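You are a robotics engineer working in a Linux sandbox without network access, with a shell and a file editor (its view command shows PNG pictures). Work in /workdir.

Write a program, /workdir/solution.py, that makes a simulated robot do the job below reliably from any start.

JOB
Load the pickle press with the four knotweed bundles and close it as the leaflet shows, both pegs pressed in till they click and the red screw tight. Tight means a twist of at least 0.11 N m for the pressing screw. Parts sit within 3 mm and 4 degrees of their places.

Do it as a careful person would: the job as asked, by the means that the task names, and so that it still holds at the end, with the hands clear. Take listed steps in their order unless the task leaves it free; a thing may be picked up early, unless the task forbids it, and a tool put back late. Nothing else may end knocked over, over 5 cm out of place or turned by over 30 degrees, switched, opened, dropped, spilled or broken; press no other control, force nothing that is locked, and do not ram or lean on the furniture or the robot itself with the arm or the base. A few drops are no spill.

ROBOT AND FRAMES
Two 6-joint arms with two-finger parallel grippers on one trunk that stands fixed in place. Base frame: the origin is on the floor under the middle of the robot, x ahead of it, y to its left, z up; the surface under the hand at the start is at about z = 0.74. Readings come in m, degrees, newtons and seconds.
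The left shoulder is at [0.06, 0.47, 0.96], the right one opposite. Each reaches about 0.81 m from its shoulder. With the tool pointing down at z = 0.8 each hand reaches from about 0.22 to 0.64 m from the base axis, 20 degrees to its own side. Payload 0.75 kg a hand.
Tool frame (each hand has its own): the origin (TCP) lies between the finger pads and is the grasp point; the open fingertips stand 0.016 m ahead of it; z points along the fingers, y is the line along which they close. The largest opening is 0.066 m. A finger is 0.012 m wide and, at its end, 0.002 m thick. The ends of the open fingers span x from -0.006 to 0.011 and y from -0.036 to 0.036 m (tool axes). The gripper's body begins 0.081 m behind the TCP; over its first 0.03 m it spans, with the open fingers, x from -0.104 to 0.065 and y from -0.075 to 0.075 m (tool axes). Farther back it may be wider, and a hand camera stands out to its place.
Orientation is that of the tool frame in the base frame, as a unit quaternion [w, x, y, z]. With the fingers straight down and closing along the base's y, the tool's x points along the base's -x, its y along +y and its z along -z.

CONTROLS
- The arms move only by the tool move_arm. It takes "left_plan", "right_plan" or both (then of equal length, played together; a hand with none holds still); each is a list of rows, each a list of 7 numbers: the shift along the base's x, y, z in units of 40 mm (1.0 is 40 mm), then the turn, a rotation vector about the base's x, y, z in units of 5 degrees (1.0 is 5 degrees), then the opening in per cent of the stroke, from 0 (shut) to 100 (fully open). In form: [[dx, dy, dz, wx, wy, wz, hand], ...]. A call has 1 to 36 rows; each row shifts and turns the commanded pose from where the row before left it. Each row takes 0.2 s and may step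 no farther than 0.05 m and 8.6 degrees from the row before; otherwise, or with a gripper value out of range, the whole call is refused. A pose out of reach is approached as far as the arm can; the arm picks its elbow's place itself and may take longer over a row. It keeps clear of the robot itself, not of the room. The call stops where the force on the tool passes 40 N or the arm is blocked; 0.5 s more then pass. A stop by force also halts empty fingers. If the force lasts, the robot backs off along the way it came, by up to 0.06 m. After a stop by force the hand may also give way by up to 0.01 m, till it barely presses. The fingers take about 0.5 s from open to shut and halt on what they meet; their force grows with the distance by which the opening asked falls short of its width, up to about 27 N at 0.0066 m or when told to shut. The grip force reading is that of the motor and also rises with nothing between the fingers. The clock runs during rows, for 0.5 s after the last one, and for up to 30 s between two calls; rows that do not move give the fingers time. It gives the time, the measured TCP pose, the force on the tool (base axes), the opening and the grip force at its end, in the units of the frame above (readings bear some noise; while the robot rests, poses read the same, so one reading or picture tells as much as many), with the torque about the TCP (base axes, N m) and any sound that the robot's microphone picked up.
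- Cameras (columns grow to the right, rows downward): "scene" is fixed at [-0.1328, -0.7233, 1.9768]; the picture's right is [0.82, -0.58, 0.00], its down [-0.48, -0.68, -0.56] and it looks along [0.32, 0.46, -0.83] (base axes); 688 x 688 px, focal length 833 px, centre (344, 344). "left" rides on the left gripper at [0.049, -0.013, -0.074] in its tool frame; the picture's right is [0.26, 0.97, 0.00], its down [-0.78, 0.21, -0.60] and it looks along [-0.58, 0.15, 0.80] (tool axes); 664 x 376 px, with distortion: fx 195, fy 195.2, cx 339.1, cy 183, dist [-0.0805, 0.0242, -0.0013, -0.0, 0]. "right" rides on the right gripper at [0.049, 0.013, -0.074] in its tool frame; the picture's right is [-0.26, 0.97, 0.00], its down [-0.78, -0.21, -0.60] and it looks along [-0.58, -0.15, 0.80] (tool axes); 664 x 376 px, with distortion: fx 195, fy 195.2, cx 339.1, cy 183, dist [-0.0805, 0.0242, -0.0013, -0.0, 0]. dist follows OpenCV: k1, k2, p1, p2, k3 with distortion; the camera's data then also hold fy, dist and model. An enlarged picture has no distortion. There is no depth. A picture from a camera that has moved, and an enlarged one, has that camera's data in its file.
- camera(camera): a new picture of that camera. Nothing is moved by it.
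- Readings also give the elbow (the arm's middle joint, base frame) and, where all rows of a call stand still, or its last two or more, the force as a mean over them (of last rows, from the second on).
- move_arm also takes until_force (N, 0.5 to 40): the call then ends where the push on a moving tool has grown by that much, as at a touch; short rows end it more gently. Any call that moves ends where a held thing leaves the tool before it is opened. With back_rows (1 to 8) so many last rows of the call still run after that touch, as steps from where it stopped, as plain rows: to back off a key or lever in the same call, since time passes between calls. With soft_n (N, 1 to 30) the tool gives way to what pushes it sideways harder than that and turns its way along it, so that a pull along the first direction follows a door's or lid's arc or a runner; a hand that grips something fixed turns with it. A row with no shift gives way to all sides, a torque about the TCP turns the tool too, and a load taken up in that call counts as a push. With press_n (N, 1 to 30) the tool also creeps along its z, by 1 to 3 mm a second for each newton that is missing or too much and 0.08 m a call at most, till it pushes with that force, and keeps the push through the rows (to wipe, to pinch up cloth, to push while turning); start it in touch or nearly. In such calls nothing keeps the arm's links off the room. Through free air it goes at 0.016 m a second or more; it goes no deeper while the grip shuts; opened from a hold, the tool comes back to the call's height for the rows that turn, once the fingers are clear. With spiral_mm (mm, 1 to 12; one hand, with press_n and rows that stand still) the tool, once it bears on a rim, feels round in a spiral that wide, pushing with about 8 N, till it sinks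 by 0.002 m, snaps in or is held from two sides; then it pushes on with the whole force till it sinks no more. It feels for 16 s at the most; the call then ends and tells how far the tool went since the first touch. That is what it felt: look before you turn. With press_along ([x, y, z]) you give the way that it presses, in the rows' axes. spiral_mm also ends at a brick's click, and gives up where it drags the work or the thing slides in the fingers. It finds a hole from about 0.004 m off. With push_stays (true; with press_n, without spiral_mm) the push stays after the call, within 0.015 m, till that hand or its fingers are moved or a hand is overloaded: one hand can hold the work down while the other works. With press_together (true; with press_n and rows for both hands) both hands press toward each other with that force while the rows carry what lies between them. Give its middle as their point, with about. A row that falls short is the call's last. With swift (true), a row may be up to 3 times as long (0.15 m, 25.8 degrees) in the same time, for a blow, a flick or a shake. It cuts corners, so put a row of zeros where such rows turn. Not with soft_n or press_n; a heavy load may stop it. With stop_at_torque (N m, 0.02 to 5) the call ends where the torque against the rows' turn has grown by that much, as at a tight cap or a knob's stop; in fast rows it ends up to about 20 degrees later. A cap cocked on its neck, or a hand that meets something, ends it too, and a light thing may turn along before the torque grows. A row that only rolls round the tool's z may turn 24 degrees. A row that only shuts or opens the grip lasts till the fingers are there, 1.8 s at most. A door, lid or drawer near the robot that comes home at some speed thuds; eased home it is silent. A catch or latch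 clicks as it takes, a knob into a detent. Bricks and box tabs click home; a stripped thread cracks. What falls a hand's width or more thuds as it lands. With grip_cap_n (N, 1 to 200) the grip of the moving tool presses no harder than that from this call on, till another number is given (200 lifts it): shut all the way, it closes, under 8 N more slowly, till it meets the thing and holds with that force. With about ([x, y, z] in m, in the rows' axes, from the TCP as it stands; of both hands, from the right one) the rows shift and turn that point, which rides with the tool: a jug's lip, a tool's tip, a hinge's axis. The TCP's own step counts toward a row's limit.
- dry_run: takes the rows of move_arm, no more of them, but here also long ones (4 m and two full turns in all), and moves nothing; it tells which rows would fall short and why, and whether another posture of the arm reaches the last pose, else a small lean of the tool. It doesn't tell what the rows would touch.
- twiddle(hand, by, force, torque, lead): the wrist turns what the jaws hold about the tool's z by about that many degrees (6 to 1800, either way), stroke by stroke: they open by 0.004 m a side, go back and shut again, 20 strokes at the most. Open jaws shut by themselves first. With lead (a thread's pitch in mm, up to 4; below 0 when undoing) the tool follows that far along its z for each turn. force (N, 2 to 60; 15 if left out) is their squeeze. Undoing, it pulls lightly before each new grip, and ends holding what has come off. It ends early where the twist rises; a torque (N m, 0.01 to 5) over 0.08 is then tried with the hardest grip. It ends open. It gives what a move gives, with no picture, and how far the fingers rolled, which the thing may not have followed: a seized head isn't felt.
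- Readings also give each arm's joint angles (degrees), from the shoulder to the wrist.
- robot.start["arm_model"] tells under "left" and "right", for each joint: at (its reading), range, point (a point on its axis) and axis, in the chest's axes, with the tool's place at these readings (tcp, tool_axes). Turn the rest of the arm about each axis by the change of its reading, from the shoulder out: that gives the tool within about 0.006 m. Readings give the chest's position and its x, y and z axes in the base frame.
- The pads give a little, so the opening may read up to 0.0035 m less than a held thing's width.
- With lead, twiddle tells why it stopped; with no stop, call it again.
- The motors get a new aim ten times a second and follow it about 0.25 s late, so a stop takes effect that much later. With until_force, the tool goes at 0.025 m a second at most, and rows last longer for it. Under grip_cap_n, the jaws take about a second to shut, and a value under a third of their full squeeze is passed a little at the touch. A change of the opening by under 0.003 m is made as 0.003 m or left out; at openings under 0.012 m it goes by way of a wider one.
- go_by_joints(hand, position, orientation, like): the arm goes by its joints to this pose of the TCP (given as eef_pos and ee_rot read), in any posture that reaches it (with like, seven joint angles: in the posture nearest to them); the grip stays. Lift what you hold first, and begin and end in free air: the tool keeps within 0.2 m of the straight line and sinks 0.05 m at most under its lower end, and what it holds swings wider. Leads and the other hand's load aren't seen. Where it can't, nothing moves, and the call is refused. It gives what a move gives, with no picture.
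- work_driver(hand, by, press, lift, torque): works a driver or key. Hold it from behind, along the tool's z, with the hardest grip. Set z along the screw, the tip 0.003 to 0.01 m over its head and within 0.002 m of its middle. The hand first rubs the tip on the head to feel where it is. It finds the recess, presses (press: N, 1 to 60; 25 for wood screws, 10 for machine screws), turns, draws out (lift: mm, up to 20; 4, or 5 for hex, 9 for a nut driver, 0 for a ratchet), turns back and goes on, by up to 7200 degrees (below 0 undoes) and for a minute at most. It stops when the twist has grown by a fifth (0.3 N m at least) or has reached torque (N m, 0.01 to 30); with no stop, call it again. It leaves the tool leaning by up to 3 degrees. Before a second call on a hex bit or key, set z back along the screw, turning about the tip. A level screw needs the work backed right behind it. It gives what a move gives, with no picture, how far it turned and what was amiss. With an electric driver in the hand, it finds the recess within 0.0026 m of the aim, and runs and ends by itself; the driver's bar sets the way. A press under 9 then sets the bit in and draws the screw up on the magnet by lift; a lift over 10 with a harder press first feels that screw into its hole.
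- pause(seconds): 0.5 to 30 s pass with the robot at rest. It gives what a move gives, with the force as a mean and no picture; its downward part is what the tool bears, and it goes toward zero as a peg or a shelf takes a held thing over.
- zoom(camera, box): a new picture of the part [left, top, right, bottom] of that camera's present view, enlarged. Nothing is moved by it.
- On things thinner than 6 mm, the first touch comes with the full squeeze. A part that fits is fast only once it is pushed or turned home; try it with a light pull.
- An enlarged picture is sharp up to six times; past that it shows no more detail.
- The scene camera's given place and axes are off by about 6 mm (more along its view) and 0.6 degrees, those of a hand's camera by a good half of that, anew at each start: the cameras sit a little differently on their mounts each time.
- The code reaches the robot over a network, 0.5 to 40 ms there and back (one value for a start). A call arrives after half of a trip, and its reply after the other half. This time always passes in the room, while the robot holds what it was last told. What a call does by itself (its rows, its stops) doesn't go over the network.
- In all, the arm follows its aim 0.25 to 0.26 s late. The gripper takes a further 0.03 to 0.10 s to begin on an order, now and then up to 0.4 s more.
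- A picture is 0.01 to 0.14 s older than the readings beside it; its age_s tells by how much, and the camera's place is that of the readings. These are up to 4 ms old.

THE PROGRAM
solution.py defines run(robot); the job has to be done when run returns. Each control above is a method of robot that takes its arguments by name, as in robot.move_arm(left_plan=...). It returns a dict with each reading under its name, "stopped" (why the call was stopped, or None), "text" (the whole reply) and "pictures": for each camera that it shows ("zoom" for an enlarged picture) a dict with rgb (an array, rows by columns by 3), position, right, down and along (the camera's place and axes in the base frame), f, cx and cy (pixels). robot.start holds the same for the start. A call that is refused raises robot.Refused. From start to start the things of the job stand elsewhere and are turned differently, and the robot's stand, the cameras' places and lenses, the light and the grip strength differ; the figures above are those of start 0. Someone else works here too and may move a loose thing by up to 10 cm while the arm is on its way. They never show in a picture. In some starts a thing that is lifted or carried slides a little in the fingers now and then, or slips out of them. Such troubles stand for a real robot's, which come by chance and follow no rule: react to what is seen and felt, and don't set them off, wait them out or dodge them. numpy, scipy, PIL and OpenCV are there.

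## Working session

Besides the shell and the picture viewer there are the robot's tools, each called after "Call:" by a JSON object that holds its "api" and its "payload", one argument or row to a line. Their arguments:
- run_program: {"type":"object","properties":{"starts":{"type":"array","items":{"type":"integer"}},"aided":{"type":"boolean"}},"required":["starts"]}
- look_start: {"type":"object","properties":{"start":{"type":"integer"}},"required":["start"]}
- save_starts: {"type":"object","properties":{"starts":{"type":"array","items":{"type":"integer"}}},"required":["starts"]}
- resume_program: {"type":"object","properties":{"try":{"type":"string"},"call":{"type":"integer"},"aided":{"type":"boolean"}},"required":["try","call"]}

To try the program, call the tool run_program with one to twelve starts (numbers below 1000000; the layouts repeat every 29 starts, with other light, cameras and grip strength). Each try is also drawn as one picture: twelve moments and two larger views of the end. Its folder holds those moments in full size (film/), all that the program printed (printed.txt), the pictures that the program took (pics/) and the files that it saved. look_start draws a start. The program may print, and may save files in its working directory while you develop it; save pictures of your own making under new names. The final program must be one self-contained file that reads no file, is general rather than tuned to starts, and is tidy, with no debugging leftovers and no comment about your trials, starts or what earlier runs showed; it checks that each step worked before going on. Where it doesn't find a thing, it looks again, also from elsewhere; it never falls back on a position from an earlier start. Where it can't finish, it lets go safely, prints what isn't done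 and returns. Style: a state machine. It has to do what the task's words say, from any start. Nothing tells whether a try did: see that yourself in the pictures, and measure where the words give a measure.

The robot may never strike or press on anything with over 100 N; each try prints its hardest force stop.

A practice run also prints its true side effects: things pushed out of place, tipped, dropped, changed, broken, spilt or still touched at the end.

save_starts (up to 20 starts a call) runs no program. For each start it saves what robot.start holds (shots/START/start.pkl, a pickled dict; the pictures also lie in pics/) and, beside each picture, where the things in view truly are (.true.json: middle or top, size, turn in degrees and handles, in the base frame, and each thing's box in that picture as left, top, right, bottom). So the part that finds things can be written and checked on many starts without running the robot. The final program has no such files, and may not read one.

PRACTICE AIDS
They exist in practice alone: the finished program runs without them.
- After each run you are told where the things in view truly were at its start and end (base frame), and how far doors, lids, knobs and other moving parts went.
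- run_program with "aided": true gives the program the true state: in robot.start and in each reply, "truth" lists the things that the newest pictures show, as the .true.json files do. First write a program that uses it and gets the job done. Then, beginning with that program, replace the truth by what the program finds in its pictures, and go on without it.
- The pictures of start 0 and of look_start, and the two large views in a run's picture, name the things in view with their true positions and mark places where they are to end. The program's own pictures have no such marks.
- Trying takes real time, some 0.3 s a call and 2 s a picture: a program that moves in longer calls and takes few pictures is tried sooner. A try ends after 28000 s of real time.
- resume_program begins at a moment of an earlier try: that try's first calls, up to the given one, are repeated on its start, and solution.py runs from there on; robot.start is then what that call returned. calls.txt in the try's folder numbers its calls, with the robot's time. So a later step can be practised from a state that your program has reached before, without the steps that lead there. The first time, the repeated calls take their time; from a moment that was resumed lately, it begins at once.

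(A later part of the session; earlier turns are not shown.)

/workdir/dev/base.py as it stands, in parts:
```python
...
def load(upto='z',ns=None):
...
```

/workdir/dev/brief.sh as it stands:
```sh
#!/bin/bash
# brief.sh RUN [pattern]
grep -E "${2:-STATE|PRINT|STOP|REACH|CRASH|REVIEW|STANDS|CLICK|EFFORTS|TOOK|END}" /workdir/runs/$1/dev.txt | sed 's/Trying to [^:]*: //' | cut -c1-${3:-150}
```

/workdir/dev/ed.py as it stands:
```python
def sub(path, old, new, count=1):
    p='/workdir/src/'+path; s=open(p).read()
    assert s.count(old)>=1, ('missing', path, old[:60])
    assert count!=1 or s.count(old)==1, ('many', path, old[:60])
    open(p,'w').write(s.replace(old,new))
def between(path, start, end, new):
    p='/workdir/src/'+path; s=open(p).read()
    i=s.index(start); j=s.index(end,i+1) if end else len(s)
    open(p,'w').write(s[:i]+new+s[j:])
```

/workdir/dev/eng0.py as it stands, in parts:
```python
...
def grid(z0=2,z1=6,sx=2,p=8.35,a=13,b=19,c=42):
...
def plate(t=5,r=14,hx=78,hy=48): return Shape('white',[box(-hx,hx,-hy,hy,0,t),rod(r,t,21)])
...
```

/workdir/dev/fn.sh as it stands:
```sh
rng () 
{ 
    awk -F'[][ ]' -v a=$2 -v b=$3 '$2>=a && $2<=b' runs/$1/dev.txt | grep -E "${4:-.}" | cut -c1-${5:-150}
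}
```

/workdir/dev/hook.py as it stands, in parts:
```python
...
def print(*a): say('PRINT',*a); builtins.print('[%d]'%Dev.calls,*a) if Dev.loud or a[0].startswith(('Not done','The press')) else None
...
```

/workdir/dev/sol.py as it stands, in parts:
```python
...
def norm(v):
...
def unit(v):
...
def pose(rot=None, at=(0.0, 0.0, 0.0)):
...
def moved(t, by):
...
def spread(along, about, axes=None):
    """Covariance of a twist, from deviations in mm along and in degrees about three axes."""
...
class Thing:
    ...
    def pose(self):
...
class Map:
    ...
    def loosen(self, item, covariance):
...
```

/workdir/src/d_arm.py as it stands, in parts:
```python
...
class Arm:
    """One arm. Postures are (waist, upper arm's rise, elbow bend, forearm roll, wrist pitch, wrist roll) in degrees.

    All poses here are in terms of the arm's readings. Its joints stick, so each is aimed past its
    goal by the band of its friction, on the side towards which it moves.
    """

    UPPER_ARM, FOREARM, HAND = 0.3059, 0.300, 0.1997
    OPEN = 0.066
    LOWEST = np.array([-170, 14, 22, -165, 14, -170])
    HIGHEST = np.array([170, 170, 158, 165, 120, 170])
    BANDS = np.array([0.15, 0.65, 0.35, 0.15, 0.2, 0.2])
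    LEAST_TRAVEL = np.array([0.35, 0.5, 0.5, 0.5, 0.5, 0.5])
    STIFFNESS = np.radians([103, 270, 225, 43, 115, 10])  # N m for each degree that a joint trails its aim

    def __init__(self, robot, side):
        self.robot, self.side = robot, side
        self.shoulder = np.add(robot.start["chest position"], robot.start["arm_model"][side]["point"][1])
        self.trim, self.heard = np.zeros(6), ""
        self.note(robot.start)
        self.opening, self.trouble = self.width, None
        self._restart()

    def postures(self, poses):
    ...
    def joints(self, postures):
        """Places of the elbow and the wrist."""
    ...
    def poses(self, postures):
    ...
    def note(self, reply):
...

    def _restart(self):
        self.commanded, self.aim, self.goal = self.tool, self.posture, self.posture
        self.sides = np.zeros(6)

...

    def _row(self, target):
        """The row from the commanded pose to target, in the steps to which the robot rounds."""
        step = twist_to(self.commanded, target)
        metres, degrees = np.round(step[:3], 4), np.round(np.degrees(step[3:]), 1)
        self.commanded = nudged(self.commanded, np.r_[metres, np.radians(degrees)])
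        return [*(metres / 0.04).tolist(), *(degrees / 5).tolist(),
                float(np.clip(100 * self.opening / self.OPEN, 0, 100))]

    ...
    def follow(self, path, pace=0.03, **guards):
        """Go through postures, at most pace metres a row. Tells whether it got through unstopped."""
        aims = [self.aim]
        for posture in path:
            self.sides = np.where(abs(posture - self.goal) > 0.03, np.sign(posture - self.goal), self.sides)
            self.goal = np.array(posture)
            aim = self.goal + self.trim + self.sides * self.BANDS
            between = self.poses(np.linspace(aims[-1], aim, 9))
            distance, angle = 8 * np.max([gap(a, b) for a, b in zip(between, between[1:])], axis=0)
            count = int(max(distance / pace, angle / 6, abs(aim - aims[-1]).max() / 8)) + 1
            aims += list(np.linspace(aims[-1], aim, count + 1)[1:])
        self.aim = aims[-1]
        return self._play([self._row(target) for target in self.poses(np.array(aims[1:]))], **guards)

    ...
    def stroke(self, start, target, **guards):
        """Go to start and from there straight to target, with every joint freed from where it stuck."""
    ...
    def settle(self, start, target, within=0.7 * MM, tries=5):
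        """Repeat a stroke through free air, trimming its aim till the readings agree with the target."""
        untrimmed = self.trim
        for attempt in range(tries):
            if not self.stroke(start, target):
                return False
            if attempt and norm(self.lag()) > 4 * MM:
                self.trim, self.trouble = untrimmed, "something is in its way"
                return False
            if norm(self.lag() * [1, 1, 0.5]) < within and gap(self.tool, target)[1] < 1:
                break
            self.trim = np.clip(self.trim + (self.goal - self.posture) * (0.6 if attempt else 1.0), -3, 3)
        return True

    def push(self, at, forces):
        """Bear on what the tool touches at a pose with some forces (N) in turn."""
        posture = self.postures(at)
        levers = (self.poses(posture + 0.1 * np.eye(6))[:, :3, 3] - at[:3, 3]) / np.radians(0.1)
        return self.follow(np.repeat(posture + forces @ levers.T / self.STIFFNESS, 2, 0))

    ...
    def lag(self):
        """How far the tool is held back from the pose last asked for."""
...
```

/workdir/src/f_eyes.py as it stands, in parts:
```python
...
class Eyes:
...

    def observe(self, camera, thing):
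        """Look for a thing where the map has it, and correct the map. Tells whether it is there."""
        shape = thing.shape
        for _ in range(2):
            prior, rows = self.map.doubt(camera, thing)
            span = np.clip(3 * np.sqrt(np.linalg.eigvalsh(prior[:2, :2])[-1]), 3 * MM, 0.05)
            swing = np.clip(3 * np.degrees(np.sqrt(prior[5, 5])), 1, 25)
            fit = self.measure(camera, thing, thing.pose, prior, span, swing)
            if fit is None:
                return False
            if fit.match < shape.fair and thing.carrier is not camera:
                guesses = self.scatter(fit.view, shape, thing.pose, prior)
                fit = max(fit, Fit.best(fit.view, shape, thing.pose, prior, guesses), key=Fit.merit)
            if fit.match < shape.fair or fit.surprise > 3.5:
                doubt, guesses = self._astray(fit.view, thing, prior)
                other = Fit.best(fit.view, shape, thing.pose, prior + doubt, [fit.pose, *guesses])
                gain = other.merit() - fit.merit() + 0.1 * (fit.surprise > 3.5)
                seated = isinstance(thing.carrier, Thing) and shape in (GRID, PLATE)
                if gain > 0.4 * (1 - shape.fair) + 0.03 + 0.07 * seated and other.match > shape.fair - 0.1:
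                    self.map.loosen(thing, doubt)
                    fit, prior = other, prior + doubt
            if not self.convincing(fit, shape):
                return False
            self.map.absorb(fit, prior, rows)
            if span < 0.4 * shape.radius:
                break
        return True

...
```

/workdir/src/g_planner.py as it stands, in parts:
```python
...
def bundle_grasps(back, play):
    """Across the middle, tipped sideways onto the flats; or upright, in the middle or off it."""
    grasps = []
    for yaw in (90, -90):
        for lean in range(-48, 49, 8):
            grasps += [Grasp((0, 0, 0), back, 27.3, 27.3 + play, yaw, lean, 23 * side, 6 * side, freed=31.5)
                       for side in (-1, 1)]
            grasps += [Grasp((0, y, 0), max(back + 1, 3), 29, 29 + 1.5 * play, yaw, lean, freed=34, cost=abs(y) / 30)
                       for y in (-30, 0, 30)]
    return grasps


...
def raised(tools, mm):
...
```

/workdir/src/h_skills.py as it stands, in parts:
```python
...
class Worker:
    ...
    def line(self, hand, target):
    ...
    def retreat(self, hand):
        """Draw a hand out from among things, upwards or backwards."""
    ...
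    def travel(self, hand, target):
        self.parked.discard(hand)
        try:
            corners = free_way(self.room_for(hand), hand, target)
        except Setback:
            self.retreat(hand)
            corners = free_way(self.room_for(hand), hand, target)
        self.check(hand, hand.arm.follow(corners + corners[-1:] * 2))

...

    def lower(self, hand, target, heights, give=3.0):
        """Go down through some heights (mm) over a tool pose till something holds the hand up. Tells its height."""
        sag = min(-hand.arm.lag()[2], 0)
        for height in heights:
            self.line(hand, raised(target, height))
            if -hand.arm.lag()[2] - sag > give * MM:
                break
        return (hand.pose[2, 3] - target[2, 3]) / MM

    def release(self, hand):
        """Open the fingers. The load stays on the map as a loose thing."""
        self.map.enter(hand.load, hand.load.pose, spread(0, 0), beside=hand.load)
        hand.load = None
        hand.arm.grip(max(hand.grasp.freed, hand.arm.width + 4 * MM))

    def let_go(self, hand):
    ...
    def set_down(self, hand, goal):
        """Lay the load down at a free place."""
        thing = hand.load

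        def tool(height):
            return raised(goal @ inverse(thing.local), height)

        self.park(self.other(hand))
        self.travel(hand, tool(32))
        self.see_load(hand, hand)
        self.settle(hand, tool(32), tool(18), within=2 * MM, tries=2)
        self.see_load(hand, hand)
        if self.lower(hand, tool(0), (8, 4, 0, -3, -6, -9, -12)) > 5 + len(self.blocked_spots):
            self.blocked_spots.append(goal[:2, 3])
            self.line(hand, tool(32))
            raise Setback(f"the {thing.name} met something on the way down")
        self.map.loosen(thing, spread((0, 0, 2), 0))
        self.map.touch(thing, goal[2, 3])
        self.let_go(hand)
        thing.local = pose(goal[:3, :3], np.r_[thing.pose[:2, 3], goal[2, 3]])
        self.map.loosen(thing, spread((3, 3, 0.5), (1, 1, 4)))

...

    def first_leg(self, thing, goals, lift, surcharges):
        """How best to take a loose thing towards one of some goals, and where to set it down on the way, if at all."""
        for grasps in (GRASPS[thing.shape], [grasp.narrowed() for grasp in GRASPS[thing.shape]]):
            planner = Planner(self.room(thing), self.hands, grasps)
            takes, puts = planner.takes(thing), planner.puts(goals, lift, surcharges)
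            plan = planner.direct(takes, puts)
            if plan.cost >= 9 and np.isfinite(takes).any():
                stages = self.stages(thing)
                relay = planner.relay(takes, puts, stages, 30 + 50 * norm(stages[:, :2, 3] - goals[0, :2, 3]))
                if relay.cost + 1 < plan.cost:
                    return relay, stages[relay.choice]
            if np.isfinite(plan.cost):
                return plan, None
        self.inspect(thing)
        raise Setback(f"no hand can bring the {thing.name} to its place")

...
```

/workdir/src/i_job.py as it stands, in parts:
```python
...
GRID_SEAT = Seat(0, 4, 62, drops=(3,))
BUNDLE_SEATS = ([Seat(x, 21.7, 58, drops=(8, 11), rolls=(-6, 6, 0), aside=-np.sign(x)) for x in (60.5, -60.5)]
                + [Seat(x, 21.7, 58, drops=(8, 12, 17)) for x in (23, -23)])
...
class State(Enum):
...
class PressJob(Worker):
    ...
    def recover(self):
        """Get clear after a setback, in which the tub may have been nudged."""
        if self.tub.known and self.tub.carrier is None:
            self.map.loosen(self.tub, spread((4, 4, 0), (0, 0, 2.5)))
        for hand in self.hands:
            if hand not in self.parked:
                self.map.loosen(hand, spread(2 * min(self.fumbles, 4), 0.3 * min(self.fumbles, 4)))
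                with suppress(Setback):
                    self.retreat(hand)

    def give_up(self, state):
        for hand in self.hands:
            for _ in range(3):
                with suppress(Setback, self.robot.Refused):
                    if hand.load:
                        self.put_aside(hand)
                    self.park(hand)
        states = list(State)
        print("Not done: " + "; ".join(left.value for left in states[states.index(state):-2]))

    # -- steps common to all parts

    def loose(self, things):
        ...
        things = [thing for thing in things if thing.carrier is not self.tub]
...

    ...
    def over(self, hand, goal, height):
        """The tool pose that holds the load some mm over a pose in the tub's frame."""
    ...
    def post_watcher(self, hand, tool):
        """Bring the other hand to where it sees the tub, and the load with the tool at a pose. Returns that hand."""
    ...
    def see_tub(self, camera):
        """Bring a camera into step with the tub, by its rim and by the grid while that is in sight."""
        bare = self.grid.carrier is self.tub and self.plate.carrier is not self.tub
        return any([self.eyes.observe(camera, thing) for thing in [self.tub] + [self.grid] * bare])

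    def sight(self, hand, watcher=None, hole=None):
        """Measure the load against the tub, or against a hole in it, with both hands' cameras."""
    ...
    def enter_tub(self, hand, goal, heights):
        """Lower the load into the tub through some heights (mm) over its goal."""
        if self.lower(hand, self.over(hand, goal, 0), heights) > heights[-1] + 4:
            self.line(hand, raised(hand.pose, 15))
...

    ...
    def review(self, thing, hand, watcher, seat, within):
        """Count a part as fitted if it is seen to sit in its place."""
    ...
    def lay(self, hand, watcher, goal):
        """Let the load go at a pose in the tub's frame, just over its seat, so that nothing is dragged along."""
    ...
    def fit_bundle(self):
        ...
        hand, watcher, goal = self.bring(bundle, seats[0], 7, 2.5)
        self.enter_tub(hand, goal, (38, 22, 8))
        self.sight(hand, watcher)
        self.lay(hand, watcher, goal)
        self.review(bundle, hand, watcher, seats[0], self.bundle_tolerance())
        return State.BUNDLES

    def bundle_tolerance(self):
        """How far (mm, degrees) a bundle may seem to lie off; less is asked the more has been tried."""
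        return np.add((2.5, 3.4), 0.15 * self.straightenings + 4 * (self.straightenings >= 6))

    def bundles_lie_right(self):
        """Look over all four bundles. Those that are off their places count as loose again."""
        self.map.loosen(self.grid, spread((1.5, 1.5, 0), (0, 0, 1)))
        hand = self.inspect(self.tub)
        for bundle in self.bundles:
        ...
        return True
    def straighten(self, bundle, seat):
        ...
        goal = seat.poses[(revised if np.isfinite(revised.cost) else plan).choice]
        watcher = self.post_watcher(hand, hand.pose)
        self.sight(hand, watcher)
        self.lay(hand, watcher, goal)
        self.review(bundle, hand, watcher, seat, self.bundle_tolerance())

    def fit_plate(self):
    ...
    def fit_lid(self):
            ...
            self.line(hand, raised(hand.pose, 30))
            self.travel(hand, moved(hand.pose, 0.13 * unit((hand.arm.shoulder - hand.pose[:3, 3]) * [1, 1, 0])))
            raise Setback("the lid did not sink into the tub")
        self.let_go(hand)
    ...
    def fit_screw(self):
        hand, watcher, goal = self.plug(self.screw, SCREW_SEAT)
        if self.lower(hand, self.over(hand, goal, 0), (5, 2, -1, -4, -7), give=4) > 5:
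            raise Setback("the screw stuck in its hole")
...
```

```bash
cd /workdir; cp -r src dev/src_v5; cat > dev/e6.py <<'E'
from ed import *
sub('d_arm.py','''    All poses here are in terms of the arm's readings. Its joints stick, so each is aimed past its
    goal by the band of its friction, on the side towards which it moves.''','''    All poses here are in terms of the arm's readings. Its joints are soft and stick, so each is aimed past its
    goal by what it sags and by the band of its friction, on the side towards which it moves.''')
sub('d_arm.py','''that a joint trails its aim
''','''that a joint trails its aim
    WEIGHTS = np.array([6.5, 2.5, 2.5])  # N, as if borne at the elbow, the wrist and the TCP
''')
sub('d_arm.py','''        self.opening, self.trouble = self.width, None
        self._restart()''','''        self.opening, self.trouble = self.width, None
        self.resync()''')
between('d_arm.py','''    def _restart(self):''','''    def _row(''','''    def _aim_for(self, posture):
        nearby = posture + 0.1 * np.eye(7, 6)
        energy = self.WEIGHTS @ np.array([*self.joints(nearby), self.poses(nearby)[:, :3, 3]])[..., 2]
        sag = (energy[:6] - energy[6]) / np.radians(0.1) / self.STIFFNESS
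        return posture + sag + self.trim + self.sides * self.BANDS

    def resync(self):
        """Ask for the pose in which the arm stands, since the robot may have another one in mind."""
        self.commanded, self.aim, self.goal, self.sides = self.tool, self.posture, self.posture, np.zeros(6)
        aim = self._aim_for(self.goal)
        asked = self.poses(aim)
        with suppress(self.robot.Refused):
            self.note(self.robot.go_by_joints(
                hand=self.side, position=asked[:3, 3].tolist(), like=self.reply[self.side + "_joint angles"],
                orientation=np.roll(Rotation.from_matrix(asked[:3, :3]).as_quat(), 1).tolist()))
            self.commanded, self.aim = asked, aim

''')
sub('d_arm.py','''            aim = self.goal + self.trim + self.sides * self.BANDS
''','''            aim = self._aim_for(self.goal)
''')
between('d_arm.py','''        untrimmed = self.trim
''','''    def push(''','''        for attempt in range(tries):
            if not self.stroke(start, target):
                return False
            if norm(self.lag()) > 9 * MM:
                self.trouble = "something is in its way"
                return False
            if norm(self.lag() * [1, 1, 0.5]) < within and gap(self.tool, target)[1] < 1:
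                break
            self.trim = np.clip(self.trim + (self.goal - self.posture) * (0.6 if attempt else 0.8), -1.2, 1.2)
        return True

''')
sub('h_skills.py','''        self.parked.discard(hand)
''','''        self.parked.discard(hand)
        hand.arm.trim = np.zeros(6)
''')
between('h_skills.py','''    def lower(self''','''    def release(''','''    def lower(self, hand, target, heights, give=3.0):
        """Go down through some heights (mm) over a tool pose till the hand trails by give (mm). Tells its height."""
        for height, most in np.broadcast(heights, give):
            self.line(hand, raised(target, height))
            if -hand.arm.lag()[2] > most * MM:
                break
        return (hand.pose[2, 3] - target[2, 3]) / MM

''')
sub('h_skills.py','''(8, 4, 0, -3, -6, -9, -12)) > 5''','''(8, 4, 0, -3, -6, -9, -12), (5, 5, 3, 3, 3, 3, 3)) > 5''')
sub('i_job.py','''self.over(hand, goal, 0), heights) > heights[-1] + 4:''','''self.over(hand, goal, 0), heights, 5.5) > heights[-1] + 5.5:''')
sub('i_job.py','''(5, 2, -1, -4, -7), give=4) > 5:''','''(5, 2, -1, -4, -7), (6, 5, 4, 4, 4)) > 5:''')
sub('i_job.py','''                with suppress(Setback):
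                    self.retreat(hand)
''','''                with suppress(Setback):
                    self.retreat(hand)
                    self.uncover_tub(hand)

    def uncover_tub(self, hand):
        """Take a load out from over the tub, where it is in the cameras' way."""
        tub = self.tub.pose if self.tub.known else self.tub.last_seen
        if hand.load not in (None, self.tub) and norm((hand.load.pose - tub)[:2, 3]) < 0.14:
            homeward = unit((hand.arm.shoulder - hand.pose[:3, 3]) * [1, 1, 0])
            self.travel(hand, moved(hand.pose, 0.02 * UP + 0.14 * homeward))
''')
sub('i_job.py','''            self.travel(hand, moved(hand.pose, 0.13 * unit((hand.arm.shoulder - hand.pose[:3, 3]) * [1, 1, 0])))
''','')
sub('i_job.py','''aside=-np.sign(x))''','''aside=-2.5 * np.sign(x))''')
sub('i_job.py','''        bare = self.grid.carrier is self.tub and self.plate.carrier is not self.tub
        return any([self.eyes.observe(camera, thing) for thing in [self.tub] + [self.grid] * bare])''','''        bare = self.grid.carrier is self.tub and sum(bundle.carrier is self.tub for bundle in self.bundles) < 2
        return any([self.eyes.observe(camera, self.tub), bare and self.eyes.observe(camera, self.grid, firm=True)])''')
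sub('f_eyes.py','''    def observe(self, camera, thing):
        """Look for a thing where the map has it, and correct the map. Tells whether it is there."""''','''    def observe(self, camera, thing, firm=False):
        """Look for a thing where the map has it, or unless firm, near there. Corrects the map; tells if it is there."""''')
sub('f_eyes.py','''            if fit.match < shape.fair or fit.surprise > 3.5:
''','''            if (fit.match < shape.fair or fit.surprise > 3.5) and not firm:
''')
sub('i_job.py','''        self.map.loosen(self.grid, spread((1.5, 1.5, 0), (0, 0, 1)))
''','')
sub('i_job.py','''        self.enter_tub(hand, goal, (38, 22, 8))
        self.sight(hand, watcher)
        self.lay(hand, watcher, goal)
        self.review(bundle, hand, watcher, seats[0], self.bundle_tolerance())
        return State.BUNDLES
''','''        self.enter_tub(hand, goal, (38, 22, 8))
        self.lay_bundle(hand, watcher, goal, seats[0])
        return State.BUNDLES

    def lay_bundle(self, hand, watcher, goal, seat):
        """Let a bundle go over its bay, allowing for how it slides off fingers that are tipped."""
        bundle, slant = hand.load, self.tub.pose[:3, 0] @ hand.pose[:3, 2]
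        self.sight(hand, watcher)
        self.lay(hand, watcher, moved(goal, (seat.at[0, 3] - 7 * MM * slant - goal[0, 3]) * X))
        self.review(bundle, hand, watcher, seat, self.bundle_tolerance())
''')
sub('i_job.py','''        watcher = self.post_watcher(hand, hand.pose)
        self.sight(hand, watcher)
        self.lay(hand, watcher, goal)
        self.review(bundle, hand, watcher, seat, self.bundle_tolerance())
''','''        self.lay_bundle(hand, self.post_watcher(hand, hand.pose), goal, seat)
''')
sub('g_planner.py','''23 * side, 6 * side, freed=31.5)
                       for side in (-1, 1)]''','''23 * side, 6 * side, 31.5, cost=1)
                       for side in (-1, 1)]''')
E
cd dev; python3 e6.py; cd ..; grep -n "def \|^[A-Za-z_.]* *=" dev/hook.py | head -70; grep -n "observe" dev/hook.py
```

```text
6:def say(*a):
9:KIND={'pickle press tub':TUB,'drain grid':GRID,'pressing plate':PLATE,'pickle press lid':LID,'knotweed bundle':BUNDLE,'locking peg':PEG,'pressing screw':SCREW,'knotweed bundle board':BUNDLE_BOARD,'pickle press board':PRESS_BOARD,'pickle press leaflet':LEAFLET}
10:def truth_pose(t):
18:def versus(shape,at):
25:    def __init__(s,r): s.r=r; s.start=r.start; s.Refused=r.Refused; s.take(r.start)
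26:    def take(s,r):
40:    def __getattr__(s,n):
41:        def f(**k):
44:def snap(view,items,tag):
51:def wrap_method(cls,name,after):
53:    def new(self,*a,**k):
56:def _m(self,fit,camera,thing,expected,prior,span,swing,*a,**k):
62:def dump(name,v,shape,**k):
65:def _cf(s,r,cam,t,at):
72:_SH={n:v for n,v in list(globals().items()) if isinstance(v,Shape)}
73:def checkpoint(obj,tag):
75:        def persistent_id(s,o):
79:def restore(robot,path):
81:        def persistent_load(s,p): return robot if p=='robot' else _SH[p]
83:def rel(tub,t):
86:def _tw(a,b): return (twist_to(a,b)*np.r_[[1000]*3,[57.3]*3]).round(1)
93:def photo(w,name,at,r=.12,tag='photo'):
97:def all_things():
100:_absorb=Map.absorb
101:def _ab(s,fit,*a): Dev.absorbed=fit; _absorb(s,fit,*a)
102:Map.absorb=_ab
103:def _pp(self,r,h,t,p):
110:def _obs(self,r,cam,t):
119:def true_rel(job,t):
138:def all_true(job):
148:def print(*a): say('PRINT',*a); builtins.print('[%d]'%Dev.calls,*a) if Dev.loud or a[0].startswith(('Not done','The press')) else None
149:Dev.loud=False; Dev.lastfit=None
150:def _logged(job,state,f):
151:    def g():
157:Dev.until=None; PressJob.PATIENCE=7
158:def dev_run(robot,until=None,ck=None):
169:_HANDLERS=dict(zip(State,'survey place_tub fit_grid fit_bundle fit_plate fit_lid fit_peg fit_screw tighten clear'.split()))
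118:wrap_method(Eyes,'observe',_obs)
```

```bash
cd /workdir; grep -l "left the tool" runs/*/dev.txt runs/*/printed.txt 2>/dev/null | head -20; for f in $(grep -l "left the tool" runs/*/dev.txt); do echo == $f; grep -B4 -A2 "left the tool" $f | grep -v "measure\|inhand" | cut -c1-150; done; echo; grep -c "TOOK" runs/0[45]*/dev.txt | awk -F: '{s+=$2} END {print "takes", s}'; grep -c "has slid" runs/0[45]*/dev.txt | grep -v ":0"
```

```text
runs/023_start4/dev.txt
runs/044_start2/dev.txt
runs/046_start1/dev.txt
runs/050_start4/dev.txt
runs/051_start10/dev.txt
== runs/023_start4/dev.txt
[284 412] settle right lag [-0.2 -0.6  0.3] trim [ 0.5  0.1  0.4 -1.6 -1.3  1.6]
[285 414] line right [ 386.4 -243.   776.9] lag [ 1.1 -0.3 -0.5] F [0.9 1.  1.8] w 55.8
[287 415] grip right 0.0 -> 37.4 34.1
== runs/044_start2/dev.txt
[667 973] TOOK plate left yaw lean roll 90 0 0 cost 1.5
[668 977] travel right [ 0.33 -0.01  0.99] q [61. 64. 80.  1. 40.  3.] bias [ 8.5 -7.  -1.2 -2.5 -0.5  2. ]
[669 977] WATCHER right
[671 980] PRINT Trying to put the plate on the bundles: the plate slipped out of the fingers
[673 989] travel left [0.09 0.24 1.  ] q [-83. 102. 114.  -1.  77.  -1.] bias [ 3.3  3.6 -1.5 -2.1  1.8  3.7]
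== runs/046_start1/dev.txt
[283 510]   UNSEEN left bundle
[283 510] TOOK bundle left yaw lean roll 90 24 -23 cost 10.4
[285 514] PRINT Trying to lay the four bundles on the grid: the bundle slipped out of the fingers
[286 521] travel left [0.09 0.24 1.01] q [-83. 103. 113.   1.  79.  -3.] bias [-2.6  3.9  7.6  0.5  2.7 -0.2]
== runs/050_start4/dev.txt
[367 621] settle left lag [ 0.1 -0.6 -0.1] trim [ 0.5  0.1 -0.1 -1.5 -0.6  1.5]
[368 622] line left [389.5  92.3 781.8] lag [-0.8 -0.8 -1. ] F [ 2.6 -0.3  3.8] w 27.7
[370 624] grip left 0.0 -> 19.9 32.7
[372 625] PRINT the bundle slipped out of the fingers
[373 627] line left [390.9  92.2 790.7] lag [ 1.3 -0.1  8.9] F [ 0.2 -0.9 -2.5] w 0.0
== runs/051_start10/dev.txt
[76 130] settle left lag [-0.4 -0.2 -0.5] trim [ 0.5 -0.3 -0.7 -1.6 -0.2  1.5]
[77 132] line left [464.3 221.  774.9] lag [-0.6  0.2 -0.4] F [-2.8  1.5  2.9] w 32.1
[79 134] grip left 0.0 -> 11.1 32.9
[81 137] PRINT Trying to put the grid into the tub: the grid slipped out of the fingers
[82 138] line left [462.  219.7 795.2] lag [0.2 1.  8.5] F [ 0.1 -0.7 -3.1] w 0.0

takes 180
runs/043_start4/dev.txt:1
runs/044_start1/dev.txt:1
runs/044_start2/dev.txt:1
runs/046_start2/dev.txt:1
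runs/046_start4/dev.txt:1
runs/046_start7/dev.txt:3
runs/051_start1/dev.txt:1
runs/051_start10/dev.txt:4
```

```bash
cd /workdir; cat > dev/e7.py <<'E'
from ed import *
between('i_job.py','''    def give_up(self, state):''','''    # -- steps common''','''    def give_up(self, state):
        """Set down what is held, at a free place if one can be had, and take the hands away."""
        for hand in self.hands:
            for way in (self.put_aside, self.put_aside, self.put_aside, self.put_down_here, self.park, self.park):
                with suppress(Setback, self.robot.Refused):
                    if bool(hand.load) != (way == self.park):
                        way(hand)
        states = list(State)
        print("Not done: " + "; ".join(left.value for left in states[states.index(state):-2]))

''')
sub('h_skills.py','''    def first_leg(''','''    def put_down_here(self, hand):
        """Lower a load onto whatever is under it."""
        with suppress(Setback):
            self.lower(hand, hand.pose, range(-6, -200, -6), 5)
        if hand.load:
            self.let_go(hand)

    def first_leg(''')
E
cd dev; python3 e7.py; cd ..; sed -i 's/def _obs(self,r,cam,t):/def _obs(self,r,cam,t,**k):/' dev/hook.py; sed -n 51,55p dev/hook.py; python3 dev/build.py
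```

```text
def wrap_method(cls,name,after):
    old=getattr(cls,name)
    def new(self,*a,**k):
        r=old(self,*a,**k); after(self,r,*a,**k); return r
    setattr(cls,name,new)
```

Call:
{"api": "run_program", "payload": {
  "starts": [3,8,10,16],
  "aided": true
}}

```text
start 3: the program ran to its end; ended at 1078 s after 931 calls; force stops 0; side effects: none; picture: runs/053_start3/film.png
truly, at the start (base frame, m): pickle press tub middle [0.464, 0.107, 0.773], turned 6.0 degrees; drain grid middle [0.47, 0.318, 0.761], turned -94.0 degrees; knotweed bundle middle [0.329, 0.24, 0.754], turned 157.0 degrees; knotweed bundle middle [0.433, 0.493, 0.762], turned -2.0 degrees; knotweed bundle middle [0.487, 0.489, 0.762], turned 1.0 degrees; knotweed bundle middle [0.587, 0.434, 0.759], turned 66.0 degrees; pressing plate middle [0.476, -0.034, 0.758], turned 2.0 degrees; pickle press lid middle [0.479, -0.154, 0.761], turned 2.0 degrees; locking peg middle [0.318, -0.257, 0.75], turned 142.0 degrees; locking peg middle [0.488, -0.246, 0.758], turned -48.0 degrees; pressing screw middle [0.599, -0.35, 0.753], turned 112.0 degrees; pickle press board middle [0.479, -0.138, 0.754], turned -88.0 degrees; knotweed bundle board middle [0.46, 0.428, 0.744], turned -90.0 degrees; pickle press leaflet middle [0.724, 0.159, 0.873], turned -92.0 degrees
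truly, at the end (base frame, m): pickle press tub middle [0.463, 0.099, 0.773], turned 9.0 degrees; drain grid middle [0.462, 0.098, 0.757], turned 8.0 degrees; knotweed bundle middle [0.401, 0.091, 0.762], turned -169.0 degrees; knotweed bundle middle [0.44, 0.096, 0.762], turned 8.0 degrees; knotweed bundle middle [0.484, 0.104, 0.762], turned -171.0 degrees; knotweed bundle middle [0.524, 0.109, 0.762], turned 9.0 degrees; pressing plate middle [0.461, 0.099, 0.786], turned 8.0 degrees; pickle press lid middle [0.462, 0.098, 0.813], turned 9.0 degrees; locking peg middle [0.393, -0.19, 0.758], turned 3.0 degrees; locking peg middle [0.558, 0.114, 0.811], turned 124.0 degrees; pressing screw middle [0.599, -0.35, 0.753], turned 112.0 degrees
[931] Not done: press both pegs in till they click; put the screw into the lid; tighten the screw

start 8: the program ran to its end; ended at 1216 s after 863 calls; force stops 1, the hardest at 40 N; side effects: none; picture: runs/053_start8/film.png
truly, at the start (base frame, m): pickle press tub middle [0.483, 0.029, 0.773], turned -10.0 degrees; drain grid middle [0.51, 0.216, 0.761], turned 0.0 degrees; knotweed bundle middle [0.474, 0.462, 0.754], turned -86.0 degrees; knotweed bundle middle [0.483, 0.343, 0.762], turned -2.0 degrees; knotweed bundle middle [0.537, 0.339, 0.762], turned 1.0 degrees; knotweed bundle middle [0.74, 0.381, 0.754], turned -158.0 degrees; pressing plate middle [0.511, -0.149, 0.758], turned -6.0 degrees; pickle press lid middle [0.5, -0.269, 0.761], turned -6.0 degrees; locking peg middle [0.486, -0.475, 0.75], turned -179.0 degrees; locking peg middle [0.361, -0.472, 0.75], turned -3.0 degrees; pressing screw middle [0.606, -0.518, 0.753], turned 135.0 degrees; pickle press board middle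 [0.501, -0.253, 0.754], turned -96.0 degrees; knotweed bundle board middle [0.51, 0.278, 0.744], turned -90.0 degrees
truly, at the end (base frame, m): pickle press tub middle [0.478, 0.066, 0.773], turned 5.0 degrees; drain grid middle [0.478, 0.066, 0.757], turned 5.0 degrees; knotweed bundle middle [0.538, 0.072, 0.762], turned -176.0 degrees; knotweed bundle middle [0.454, 0.064, 0.762], turned 5.0 degrees; knotweed bundle middle [0.417, 0.061, 0.762], turned -174.0 degrees; knotweed bundle middle [0.501, 0.069, 0.762], turned -175.0 degrees; pressing plate middle [0.479, 0.067, 0.786], turned 5.0 degrees; pickle press lid middle [0.479, 0.066, 0.813], turned 6.0 degrees; locking peg middle [0.383, 0.057, 0.811], turned -92.0 degrees; locking peg middle [0.574, 0.075, 0.811], turned 52.0 degrees; pressing screw middle [0.479, 0.066, 0.821], turned 133.0 degrees
[863] The press is loaded and closed, both pegs have clicked and the screw is tight.

start 10: the program ran to its end; ended at 1060 s after 743 calls; force stops 0; side effects: none; picture: runs/053_start10/film.png
truly, at the start (base frame, m): pickle press tub middle [0.458, -0.007, 0.773], turned -175.0 degrees; drain grid middle [0.461, 0.217, 0.761], turned -2.0 degrees; knotweed bundle middle [0.384, 0.342, 0.762], turned 0.0 degrees; knotweed bundle middle [0.438, 0.345, 0.762], turned -4.0 degrees; knotweed bundle middle [0.492, 0.339, 0.762], turned -1.0 degrees; knotweed bundle middle [0.611, 0.324, 0.754], turned -10.0 degrees; pressing plate middle [0.411, -0.163, 0.758], turned 4.0 degrees; pickle press lid middle [0.419, -0.283, 0.761], turned 4.0 degrees; locking peg middle [0.335, -0.518, 0.75], turned 83.0 degrees; locking peg middle [0.638, -0.266, 0.75], turned -149.0 degrees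; pressing screw middle [0.411, -0.449, 0.753], turned 82.0 degrees; pickle press board middle [0.418, -0.267, 0.754], turned -86.0 degrees; knotweed bundle board middle [0.463, 0.279, 0.744], turned -92.0 degrees; pickle press leaflet middle [0.725, 0.01, 0.873], turned -90.0 degrees
truly, at the end (base frame, m): pickle press tub middle [0.417, 0.06, 0.773], turned 176.0 degrees; drain grid middle [0.417, 0.06, 0.757], turned -3.0 degrees; knotweed bundle middle [0.479, 0.057, 0.762], turned 175.0 degrees; knotweed bundle middle [0.357, 0.066, 0.762], turned -4.0 degrees; knotweed bundle middle [0.44, 0.059, 0.762], turned -5.0 degrees; knotweed bundle middle [0.394, 0.063, 0.762], turned -4.0 degrees; pressing plate middle [0.416, 0.06, 0.786], turned -4.0 degrees; pickle press lid middle [0.417, 0.06, 0.813], turned -4.0 degrees; locking peg middle [0.512, 0.053, 0.811], turned -120.0 degrees; locking peg middle [0.321, 0.066, 0.811], turned -143.0 degrees; pressing screw middle [0.417, 0.06, 0.821], turned -175.0 degrees; pickle press board middle [0.418, -0.267, 0.754], turned -86.0 degrees
[743] The press is loaded and closed, both pegs have clicked and the screw is tight.

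start 16: the program ran to its end; ended at 504 s after 342 calls; force stops 0; side effects: none; picture: runs/053_start16/film.png
truly, at the start (base frame, m): pickle press tub middle [0.472, 0.083, 0.773], turned 1.0 degrees; drain grid middle [0.501, 0.264, 0.761], turned 8.0 degrees; knotweed bundle middle [0.37, 0.386, 0.762], turned 4.0 degrees; knotweed bundle middle [0.424, 0.393, 0.762], turned 0.0 degrees; knotweed bundle middle [0.478, 0.381, 0.762], turned -2.0 degrees; knotweed bundle middle [0.687, 0.448, 0.754], turned -168.0 degrees; pressing plate middle [0.46, -0.139, 0.758], turned 0.0 degrees; pickle press lid middle [0.46, -0.259, 0.761], turned 0.0 degrees; locking peg middle [0.317, -0.027, 0.75], turned -136.0 degrees; locking peg middle [0.597, -0.423, 0.75], turned 174.0 degrees; pressing screw middle [0.36, -0.396, 0.761], turned 144.0 degrees; knotweed bundle board middle [0.453, 0.329, 0.744], turned -88.0 degrees; pickle press board middle [0.46, -0.243, 0.754], turned -90.0 degrees
truly, at the end (base frame, m): pickle press tub middle [0.405, 0.074, 0.773], turned -39.0 degrees; drain grid middle [0.404, 0.073, 0.757], turned -39.0 degrees; knotweed bundle middle [0.45, 0.036, 0.762], turned 142.0 degrees; knotweed bundle middle [0.358, 0.113, 0.762], turned -37.0 degrees; knotweed bundle middle [0.422, 0.06, 0.762], turned 141.0 degrees; knotweed bundle middle [0.778, 0.433, 0.754], turned -166.0 degrees; pressing plate middle [0.46, -0.139, 0.758], turned 0.0 degrees; pickle press lid middle [0.46, -0.259, 0.761], turned 0.0 degrees; locking peg middle [0.317, -0.027, 0.75], turned -136.0 degrees; locking peg middle [0.597, -0.423, 0.75], turned 174.0 degrees; pressing screw middle [0.36, -0.396, 0.761], turned 144.0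 degrees; pickle press board middle [0.46, -0.243, 0.754], turned -90.0 degrees
[342] Not done: lay the four bundles on the grid; put the plate on the bundles; put the lid on; press both pegs in till they click; put the screw into the lid; tighten the screw
```

```bash
cd /workdir; for s in 3 8 10 16; do echo == $s; dev/brief.sh 053_start$s 'PRINT|STOP|CRASH|FINAL|CLICK|REACH' 260 | cut -c1-260; done; python3 dev/rel.py 053 | cut -c1-130 | awk '!s[$1 $3 $4 $5 $6 $10 $11 $12]++'
```

```text
== 3
[561 741] CLICK True
[584 759] PRINT the peg is not where it was
[677 808] PRINT not found: peg
[773 860] PRINT not found: peg
[801 878] PRINT the peg is not where it was
[810 889] PRINT the peg is not where it was
[852 960] PRINT the fingers did not close on the peg as they should
[930 1073] PRINT the peg does not come to lie handily
[931 1078] PRINT Not done: press both pegs in till they click; put the screw into the lid; tighten the screw
[931 1078] FINAL G(-1.1 -0.8 4 y-1 t0) B(-62.5 1.8 22 y2 t0) B(-23.2 0.6 22 y-1 t0) B(21.5 1.7 22 y0 t0) B(61.8 0.3 22 y0 t0) P(-2.0 0.3 36 y-1 t0) L(-1.1 -0.8 60 y0 t0) p(96.2 -0.0 79 y-65 t1)
== 8
[80 80] PRINT the tub is not where it was
[588 776] CLICK True
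[608 794] PRINT the peg is not where it was
[669 882] STOP stopped in row 1 (right hand): the force on the tool passed its limit at 40 N (the readings are from after the stop); the commanded pose is now the measured one
[713 949] CLICK True
[856 1206] STOP stopped in row 36 (left hand): the torque grew by the amount asked; the commanded pose is now the measured one
[863 1216] PRINT The press is loaded and closed, both pegs have clicked and the screw is tight.
[863 1216] FINAL G(0.0 0.0 4 y0 t0) B(-60.3 -0.7 22 y-1 t0) B(24.1 -0.1 22 y0 t0) B(61.2 -0.3 22 y1 t0) B(-23.2 -1.0 22 y0 t0) P(-1.1 -0.9 36 y0 t0) L(-1.0 0.1 60 y1 t0) p(95.4 0.7 79 y83 t1) p(-96.4 -0.6 79 y47 t1) S(-1.0 0.1 96 y-52 t0)
== 10
[545 726] CLICK True
[617 834] CLICK True
[650 883] PRINT the screw has slid in the fingers
[736 1050] STOP stopped in row 36 (left hand): the torque grew by the amount asked; the commanded pose is now the measured one
[743 1060] PRINT The press is loaded and closed, both pegs have clicked and the screw is tight.
[743 1060] FINAL G(0.0 0.0 4 y1 t0) B(62.1 1.3 22 y-1 t0) B(-60.3 1.8 22 y0 t0) B(23.0 0.6 22 y-1 t0) B(-23.2 1.4 22 y0 t0) P(-1.0 -0.1 36 y0 t0) L(0.0 0.0 60 y0 t0) p(95.3 -0.4 79 y64 t3) p(-96.2 -0.7 79 y41 t1) S(0.0 0.0 96 y9 t0)
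== 16
[323 437] PRINT the bundle is not where it was
[326 451] PRINT no hand can bring the bundle to its place
[329 460] PRINT no hand can bring the bundle to its place
[332 469] PRINT no hand can bring the bundle to its place
[335 478] PRINT no hand can bring the bundle to its place
[338 487] PRINT no hand can bring the bundle to its place
[341 496] PRINT no hand can bring the bundle to its place
[342 504] PRINT Not done: lay the four bundles on the grid; put the plate on the bundles; put the lid on; press both pegs in till they click; put the screw into the lid; tighten the screw
[342 504] FINAL G(-0.1 -1.4 4 y0 t0) B(58.9 -1.2 22 y1 t0) B(-61.1 0.7 22 y2 t0) B(22.0 -0.2 22 y0 t0)
start10 [194  left  -90 0 23 cost 4 | [58.  -0.6 33.5] [58.1  0.1 34. ] yaw 1 -> [62.1  0.3 22. ] yaw -1 [ 0.5 -0.7  4.6]
start10 [256  left  -90 8 -23 cost  | [-58.3   0.1  29.1] [-58.2   0.9  28. ] yaw 1 -> [-60.2   0.8  22. ] yaw 1 [ 0.3 -1.6  4.9]
start10 [316  left  -90 0 0 cost 3. | [23.6  0.1 34.2] [23.1 -0.4 34. ] yaw -1 -> [23.1 -0.4 22. ] yaw -1 [ 0.  -1.6  3.4]
start10 [371  left  90 0 0 cost 4.6 | [-23.    0.2  37.8] [-23.1   0.4  38. ] yaw 0 -> [-24.1   0.3  22. ] yaw 0 [ 0.4 -0.2  3.7]
start16 [185  left  90 0 -23 cost 3 | [57.4  0.3 32.6] [57.6  0.3 33. ] yaw 0 -> [59.   0.2 22. ] yaw 1 [-0.2 -0.5  3.3]
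start16 [259  left  -90 0 -23 cost  | [-57.3   0.4  33.2] [-57.5   1.1  33. ] yaw 1 -> [-61.1   0.7  22. ] yaw 1 [ 0.1 -0.9  1.4]
start16 [311  left  -90 0 0 cost 3. | [22.7  0.1 32.1] [22.  -0.2 33. ] yaw 0 -> [22.  -0.2 22. ] yaw 0 [ 0.4 -1.8  4.8]
start3 [195  left  -90 -8 -23 cost | [57.5  0.3 31.8] [57.3 -1.  32. ] yaw 0 -> [61.4 -0.5 22. ] yaw 0 [-0.7 -1.   3.6]
start3 [252  left  -90 8 -23 cost  | [-58.1   0.1  32.8] [-58.4   0.1  33. ] yaw 1 -> [-61.5  -0.5  22. ] yaw 2 [ 1.2 -1.1  3.9]
start3 [309  left  90 0 0 cost 3.0 | [23.2  0.5 28.9] [22.2  0.3 29. ] yaw -1 -> [22.2  0.3 22. ] yaw 0 [ 0.6 -0.3  3.5]
start3 [369  left  90 0 0 cost 2.6 | [-22.2   0.3  32.2] [-23.2  -0.2  33. ] yaw -1 -> [-23.2  -0.2  22. ] yaw -1 [0.8 0.9 2.1]
start8 [224  left  -90 16 -23 cost | [58.3  0.3 31.6] [58.  0. 31.] yaw 0 -> [62.   0.1 22. ] yaw 1 [ 1.8 -0.3  6.9]
start8 [291  left  90 8 23 cost 5. | [-56.9  -0.1  32.7] [-57.  -1.  33.] yaw 0 -> [-59.  -0.  22.] yaw -1 [ 0.5 -0.1  4.5]
start8 [348  left  90 0 0 cost 3.3 | [23.6 -0.  33. ] [25.   0.4 33. ] yaw 0 -> [25.   0.4 22. ] yaw 0 [2.1 0.2 5. ]
start8 [436  left  90 24 0 cost 4. | [-23.3   0.3  38.6] [-22.   -0.4  38. ] yaw 0 -> [-22.   -0.4  22. ] yaw 0 [0.9 0.7 5.4]
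```

```bash
cd /workdir; . dev/fn.sh; rng 053_start8 70 82 'measure|refit|line|travel|grip|PRINT' 150; echo; rng 053_start8 596 672 'STATE|measure|refit|line|travel|grip|PRINT|STOP|FOUND|TOOK|lowered|direct|relay' 150 | awk 'NR<14 || NR>36'
```

```text
[70 71] grip left 26.0 -> 26.0 0.0
[71 76] travel left [ 0.41 -0.01  0.9 ] q [-58.  35.  43.  14.  70. -52.] bias [0. 0. 0. 0. 0. 0.]
[72 76]  measure left tub span 50/11 match 0.99 mk 1.00 shown 0.83 surp 0.8 [ 2.4  4.  -3.  -0.1  1.1  1.8] err [-3.   6.5 -3. ] yaw 2.1
[73 78] travel left [0.48 0.09 0.84] q [-46.  37.  60.  13.  55. -44.] bias [-1.3 -0.4  1.6  0.1 -1.1 -1.6]
[75 80]  measure left tub span 8/2 match 0.18 mk 0.00 shown 0.38 surp 0.6 [ 0.7  0.8  0.6 -0.   0.1  0.1] err [-90.8  39.3   0.6] yaw 1.6
[80 80] PRINT Trying to stand the tub within easy reach: the tub is not where it was
[81 86] line left [482.3  88.  830.9] lag [ 0.9 -1.6  7. ] F [ 2.6 -1.6 -3.1] w 26.0
[82 90] travel left [0.09 0.24 1.  ] q [-83. 102. 113.  -0.  78.  -3.] bias [-1.3 -0.4  1.6  0.1 -1.1 -1.6]

[596 784] travel left [0.09 0.24 1.  ] q [-82. 102. 113.   0.  79.  -2.] bias [ 0.4  3.9  3.9  0.8 -1.2 -2.2]
[597 785] grip right 33.0 -> 32.5 0.1
[599 794] travel right [ 0.53 -0.51  0.82] q [-3. 31. 55. -4. 91. -1.] bias [13.9  2.5  7.2  2.9 -0.5 -0.5]
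[600 794]  measure right peg span 28/6 match 0.00 mk 0.00 shown 1.00 surp 0.0 [0. 0. 0. 0. 0. 0.] err [127.8 -33.4  -0.1] yaw -88.0
[606 794]  measure right peg span 11/20 match 0.22 mk 0.00 shown 1.00 surp 0.8 [ -0.8   1.4   0.9  -0.   -0.  -23.8] err [127.   98.    8.9] yaw 32.9
[607 794]  measure right peg span 11/20 match 0.17 mk 0.00 shown 1.00 surp 0.3 [ 2.8 -0.2  0.8  0.   0.   7.1] err [  94.6 -121.6    0.8] yaw 68.5
[608 794]  measure right peg span 11/20 match 0.16 mk 0.00 shown 0.98 surp 0.4 [ 8.5  5.9 -2.  -0.  -0.   9.5] err [132.3  50.5  -2. ] yaw 80.6
[608 794] PRINT Trying to press both pegs in till they click: the peg is not where it was
[609 802] travel right [ 0.1  -0.24  1.01] q [ 83. 102. 113.   0.  78.   3.] bias [13.9  2.5  7.2  2.9 -0.5 -0.5]
[615 802]  measure scene peg span 11/20 match 0.49 mk 0.00 shown 1.00 surp 0.2 [ 1.3 -6.2 -1.  -0.  -0.   2.9] err [ 47.7 111.8   7. ] yaw 20.6
[616 802]  measure scene peg span 11/20 match 0.52 mk 0.00 shown 1.00 surp 0.5 [ -1.6   2.5  -1.   -0.   -0.  -14. ] err [103.4 106.5   7. ] yaw 23.2
[617 802]  measure scene peg span 11/20 match 0.29 mk 0.00 shown 0.91 surp 0.4 [  3.8   0.    0.3  -0.   -0.  -11.8] err [ 2.1 34.   0.3] yaw 88.5
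[618 802]  measure scene peg span 11/20 match 0.52 mk 0.00 shown 1.00 surp 0.2 [-3.7  6.8  0.5 -0.  -0.  -2.3] err [177.3 102.8   8.5] yaw 25.2
[641 840] line right [ 460.  -336.4  769. ] lag [ 1.9  1.4 -2.1] F [-2.6 -1.8  9.7] w 7.1
[642 841] line right [ 461.6 -337.   766.7] lag [ 0.3  2.  -2.8] F [-2.3 -0.5 11.3] w 7.1
[643 843] line right [ 462.3 -336.1  766.2] lag [-0.4  1.1 -5.3] F [-4.  -3.2 16.7] w 7.1
[643 843] lowered -3.7
[644 844] grip right 19.0 -> 17.9 0.0
[645 846] line right [ 463.1 -342.   809.1] lag [1.8 1.  4.1] F [ 0.9  0.4 -4.3] w 19.2
[645 846] direct 13.2
[645 846] relay 9.5
[646 850] grip right 43.0 -> 43.2 0.1
[647 855] travel right [ 0.45 -0.33  0.84] q [21. 59. 99. -4. 43. -7.] bias [-1.9  3.6  3.8  3.4  1.5 -0.5]
[648 855]  measure right peg span 13/12 match 0.97 mk 0.00 shown 1.00 surp 1.8 [-4.3  3.5  5.7  0.1  0.  -0. ] err [-3.8 18.9  5.7] yaw -2.0
[649 855]  measure right peg span 5/2 match 0.96 mk 0.00 shown 1.00 surp 0.8 [-1.1 -0.5  2.7  0.  -0.   0. ] err [-2.3 16.9  2.9] yaw -2.0
[650 856] travel right [ 0.45 -0.33  0.81] q [ 21.  57. 100.  -4.  39.  -5.] bias [-0.4  2.   0.   3.1  1.3 -0.5]
[652 858]  measure right peg span 5/2 match 0.95 mk 0.00 shown 1.00 surp 1.8 [-2.2 -0.8  1.1  0.7 -0.6  0.1] err [-3.5 16.4  1.3] yaw -2.0
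[655 864] line right [ 454.8 -324.5  769.8] lag [-0.4  0.9  0.6] F [-3.4 -0.7  2.3] w 43.2
[656 864]  measure right peg span 5/2 match 0.89 mk 0.00 shown 1.00 surp 1.3 [-1.2 -0.8  1.1  0.5  0.2  0.1] err [-3.5 16.1  1.3] yaw -1.7
[657 865] grip right 0.0 -> 30.1 26.3
[658 867] line right [ 454.5 -324.6  792. ] lag [0.8 0.8 2.6] F [ 0.1  0.3 -3.3] w 30.1
[659 867]  measure right peg span 5/9 match 0.94 mk 0.00 shown 0.65 surp 1.4 [-0.7 -0.3  2.3 -1.8 -1.   0.1] err [-2.6 16.1  1. ] yaw 12.1
[659 867] TOOK peg right yaw lean roll 180 -8 0 cost 9.5
[660 871] travel right [ 0.38 -0.03  0.79] q [ 53.  32.  59.   3.  59. -38.] bias [ 1.2  2.7 -0.1  2.3  2.6 -0.5]
[661 871]  measure right peg span 4/4 match 0.91 mk 0.00 shown 0.66 surp 0.4 [ 0.1 -0.3  0.3 -0.1 -0.2  0. ] err [-10.8  13.1  -0.3] yaw 3.4
[663 873]  measure right peg span 4/3 match 0.94 mk 0.00 shown 0.65 surp 0.3 [ 0.1 -0.2  0.3 -0.1 -0.2 -0.1] err [-11.1  13.8  -0.7] yaw 3.3
[664 875] line right [381.5 -27.8 767.1] lag [0.3 0.7 0.9] F [ 0.6 -0.2  2.1] w 29.9
[665 876] line right [381.5 -28.3 762.5] lag [0.3 1.2 1.5] F [-0.5 -1.   1.7] w 29.9
[666 878] line right [381.2 -28.4 759.4] lag [0.6 1.3 0.6] F [ 0.2 -1.   4.8] w 30.1
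[667 880] line right [381.6 -27.9 759.3] lag [ 0.2  0.8 -2.3] F [-1.3 -1.9  8.3] w 30.1
[668 881] line right [382.4 -26.9 759.2] lag [-0.6 -0.2 -5.2] F [-2.3 -3.1 11.9] w 29.9
[668 881] lowered -0.8
[669 882] STOP stopped in row 1 (right hand): the force on the tool passed its limit at 40 N (the readings are from after the stop); the commanded pos
[670 883] grip right 43.0 -> 39.3 0.1
[671 885] line right [382.6 -35.7 798. ] lag [1.5 2.3 6.4] F [ 5.   5.7 -3.4] w 43.2
[671 885] direct 7.0
[672 890] travel right [ 0.09 -0.24  1.  ] q [ 83. 101. 113.  -0.  79.   3.] bias [ 1.2  2.7  0.6  2.3  2.6 -0.5]
```

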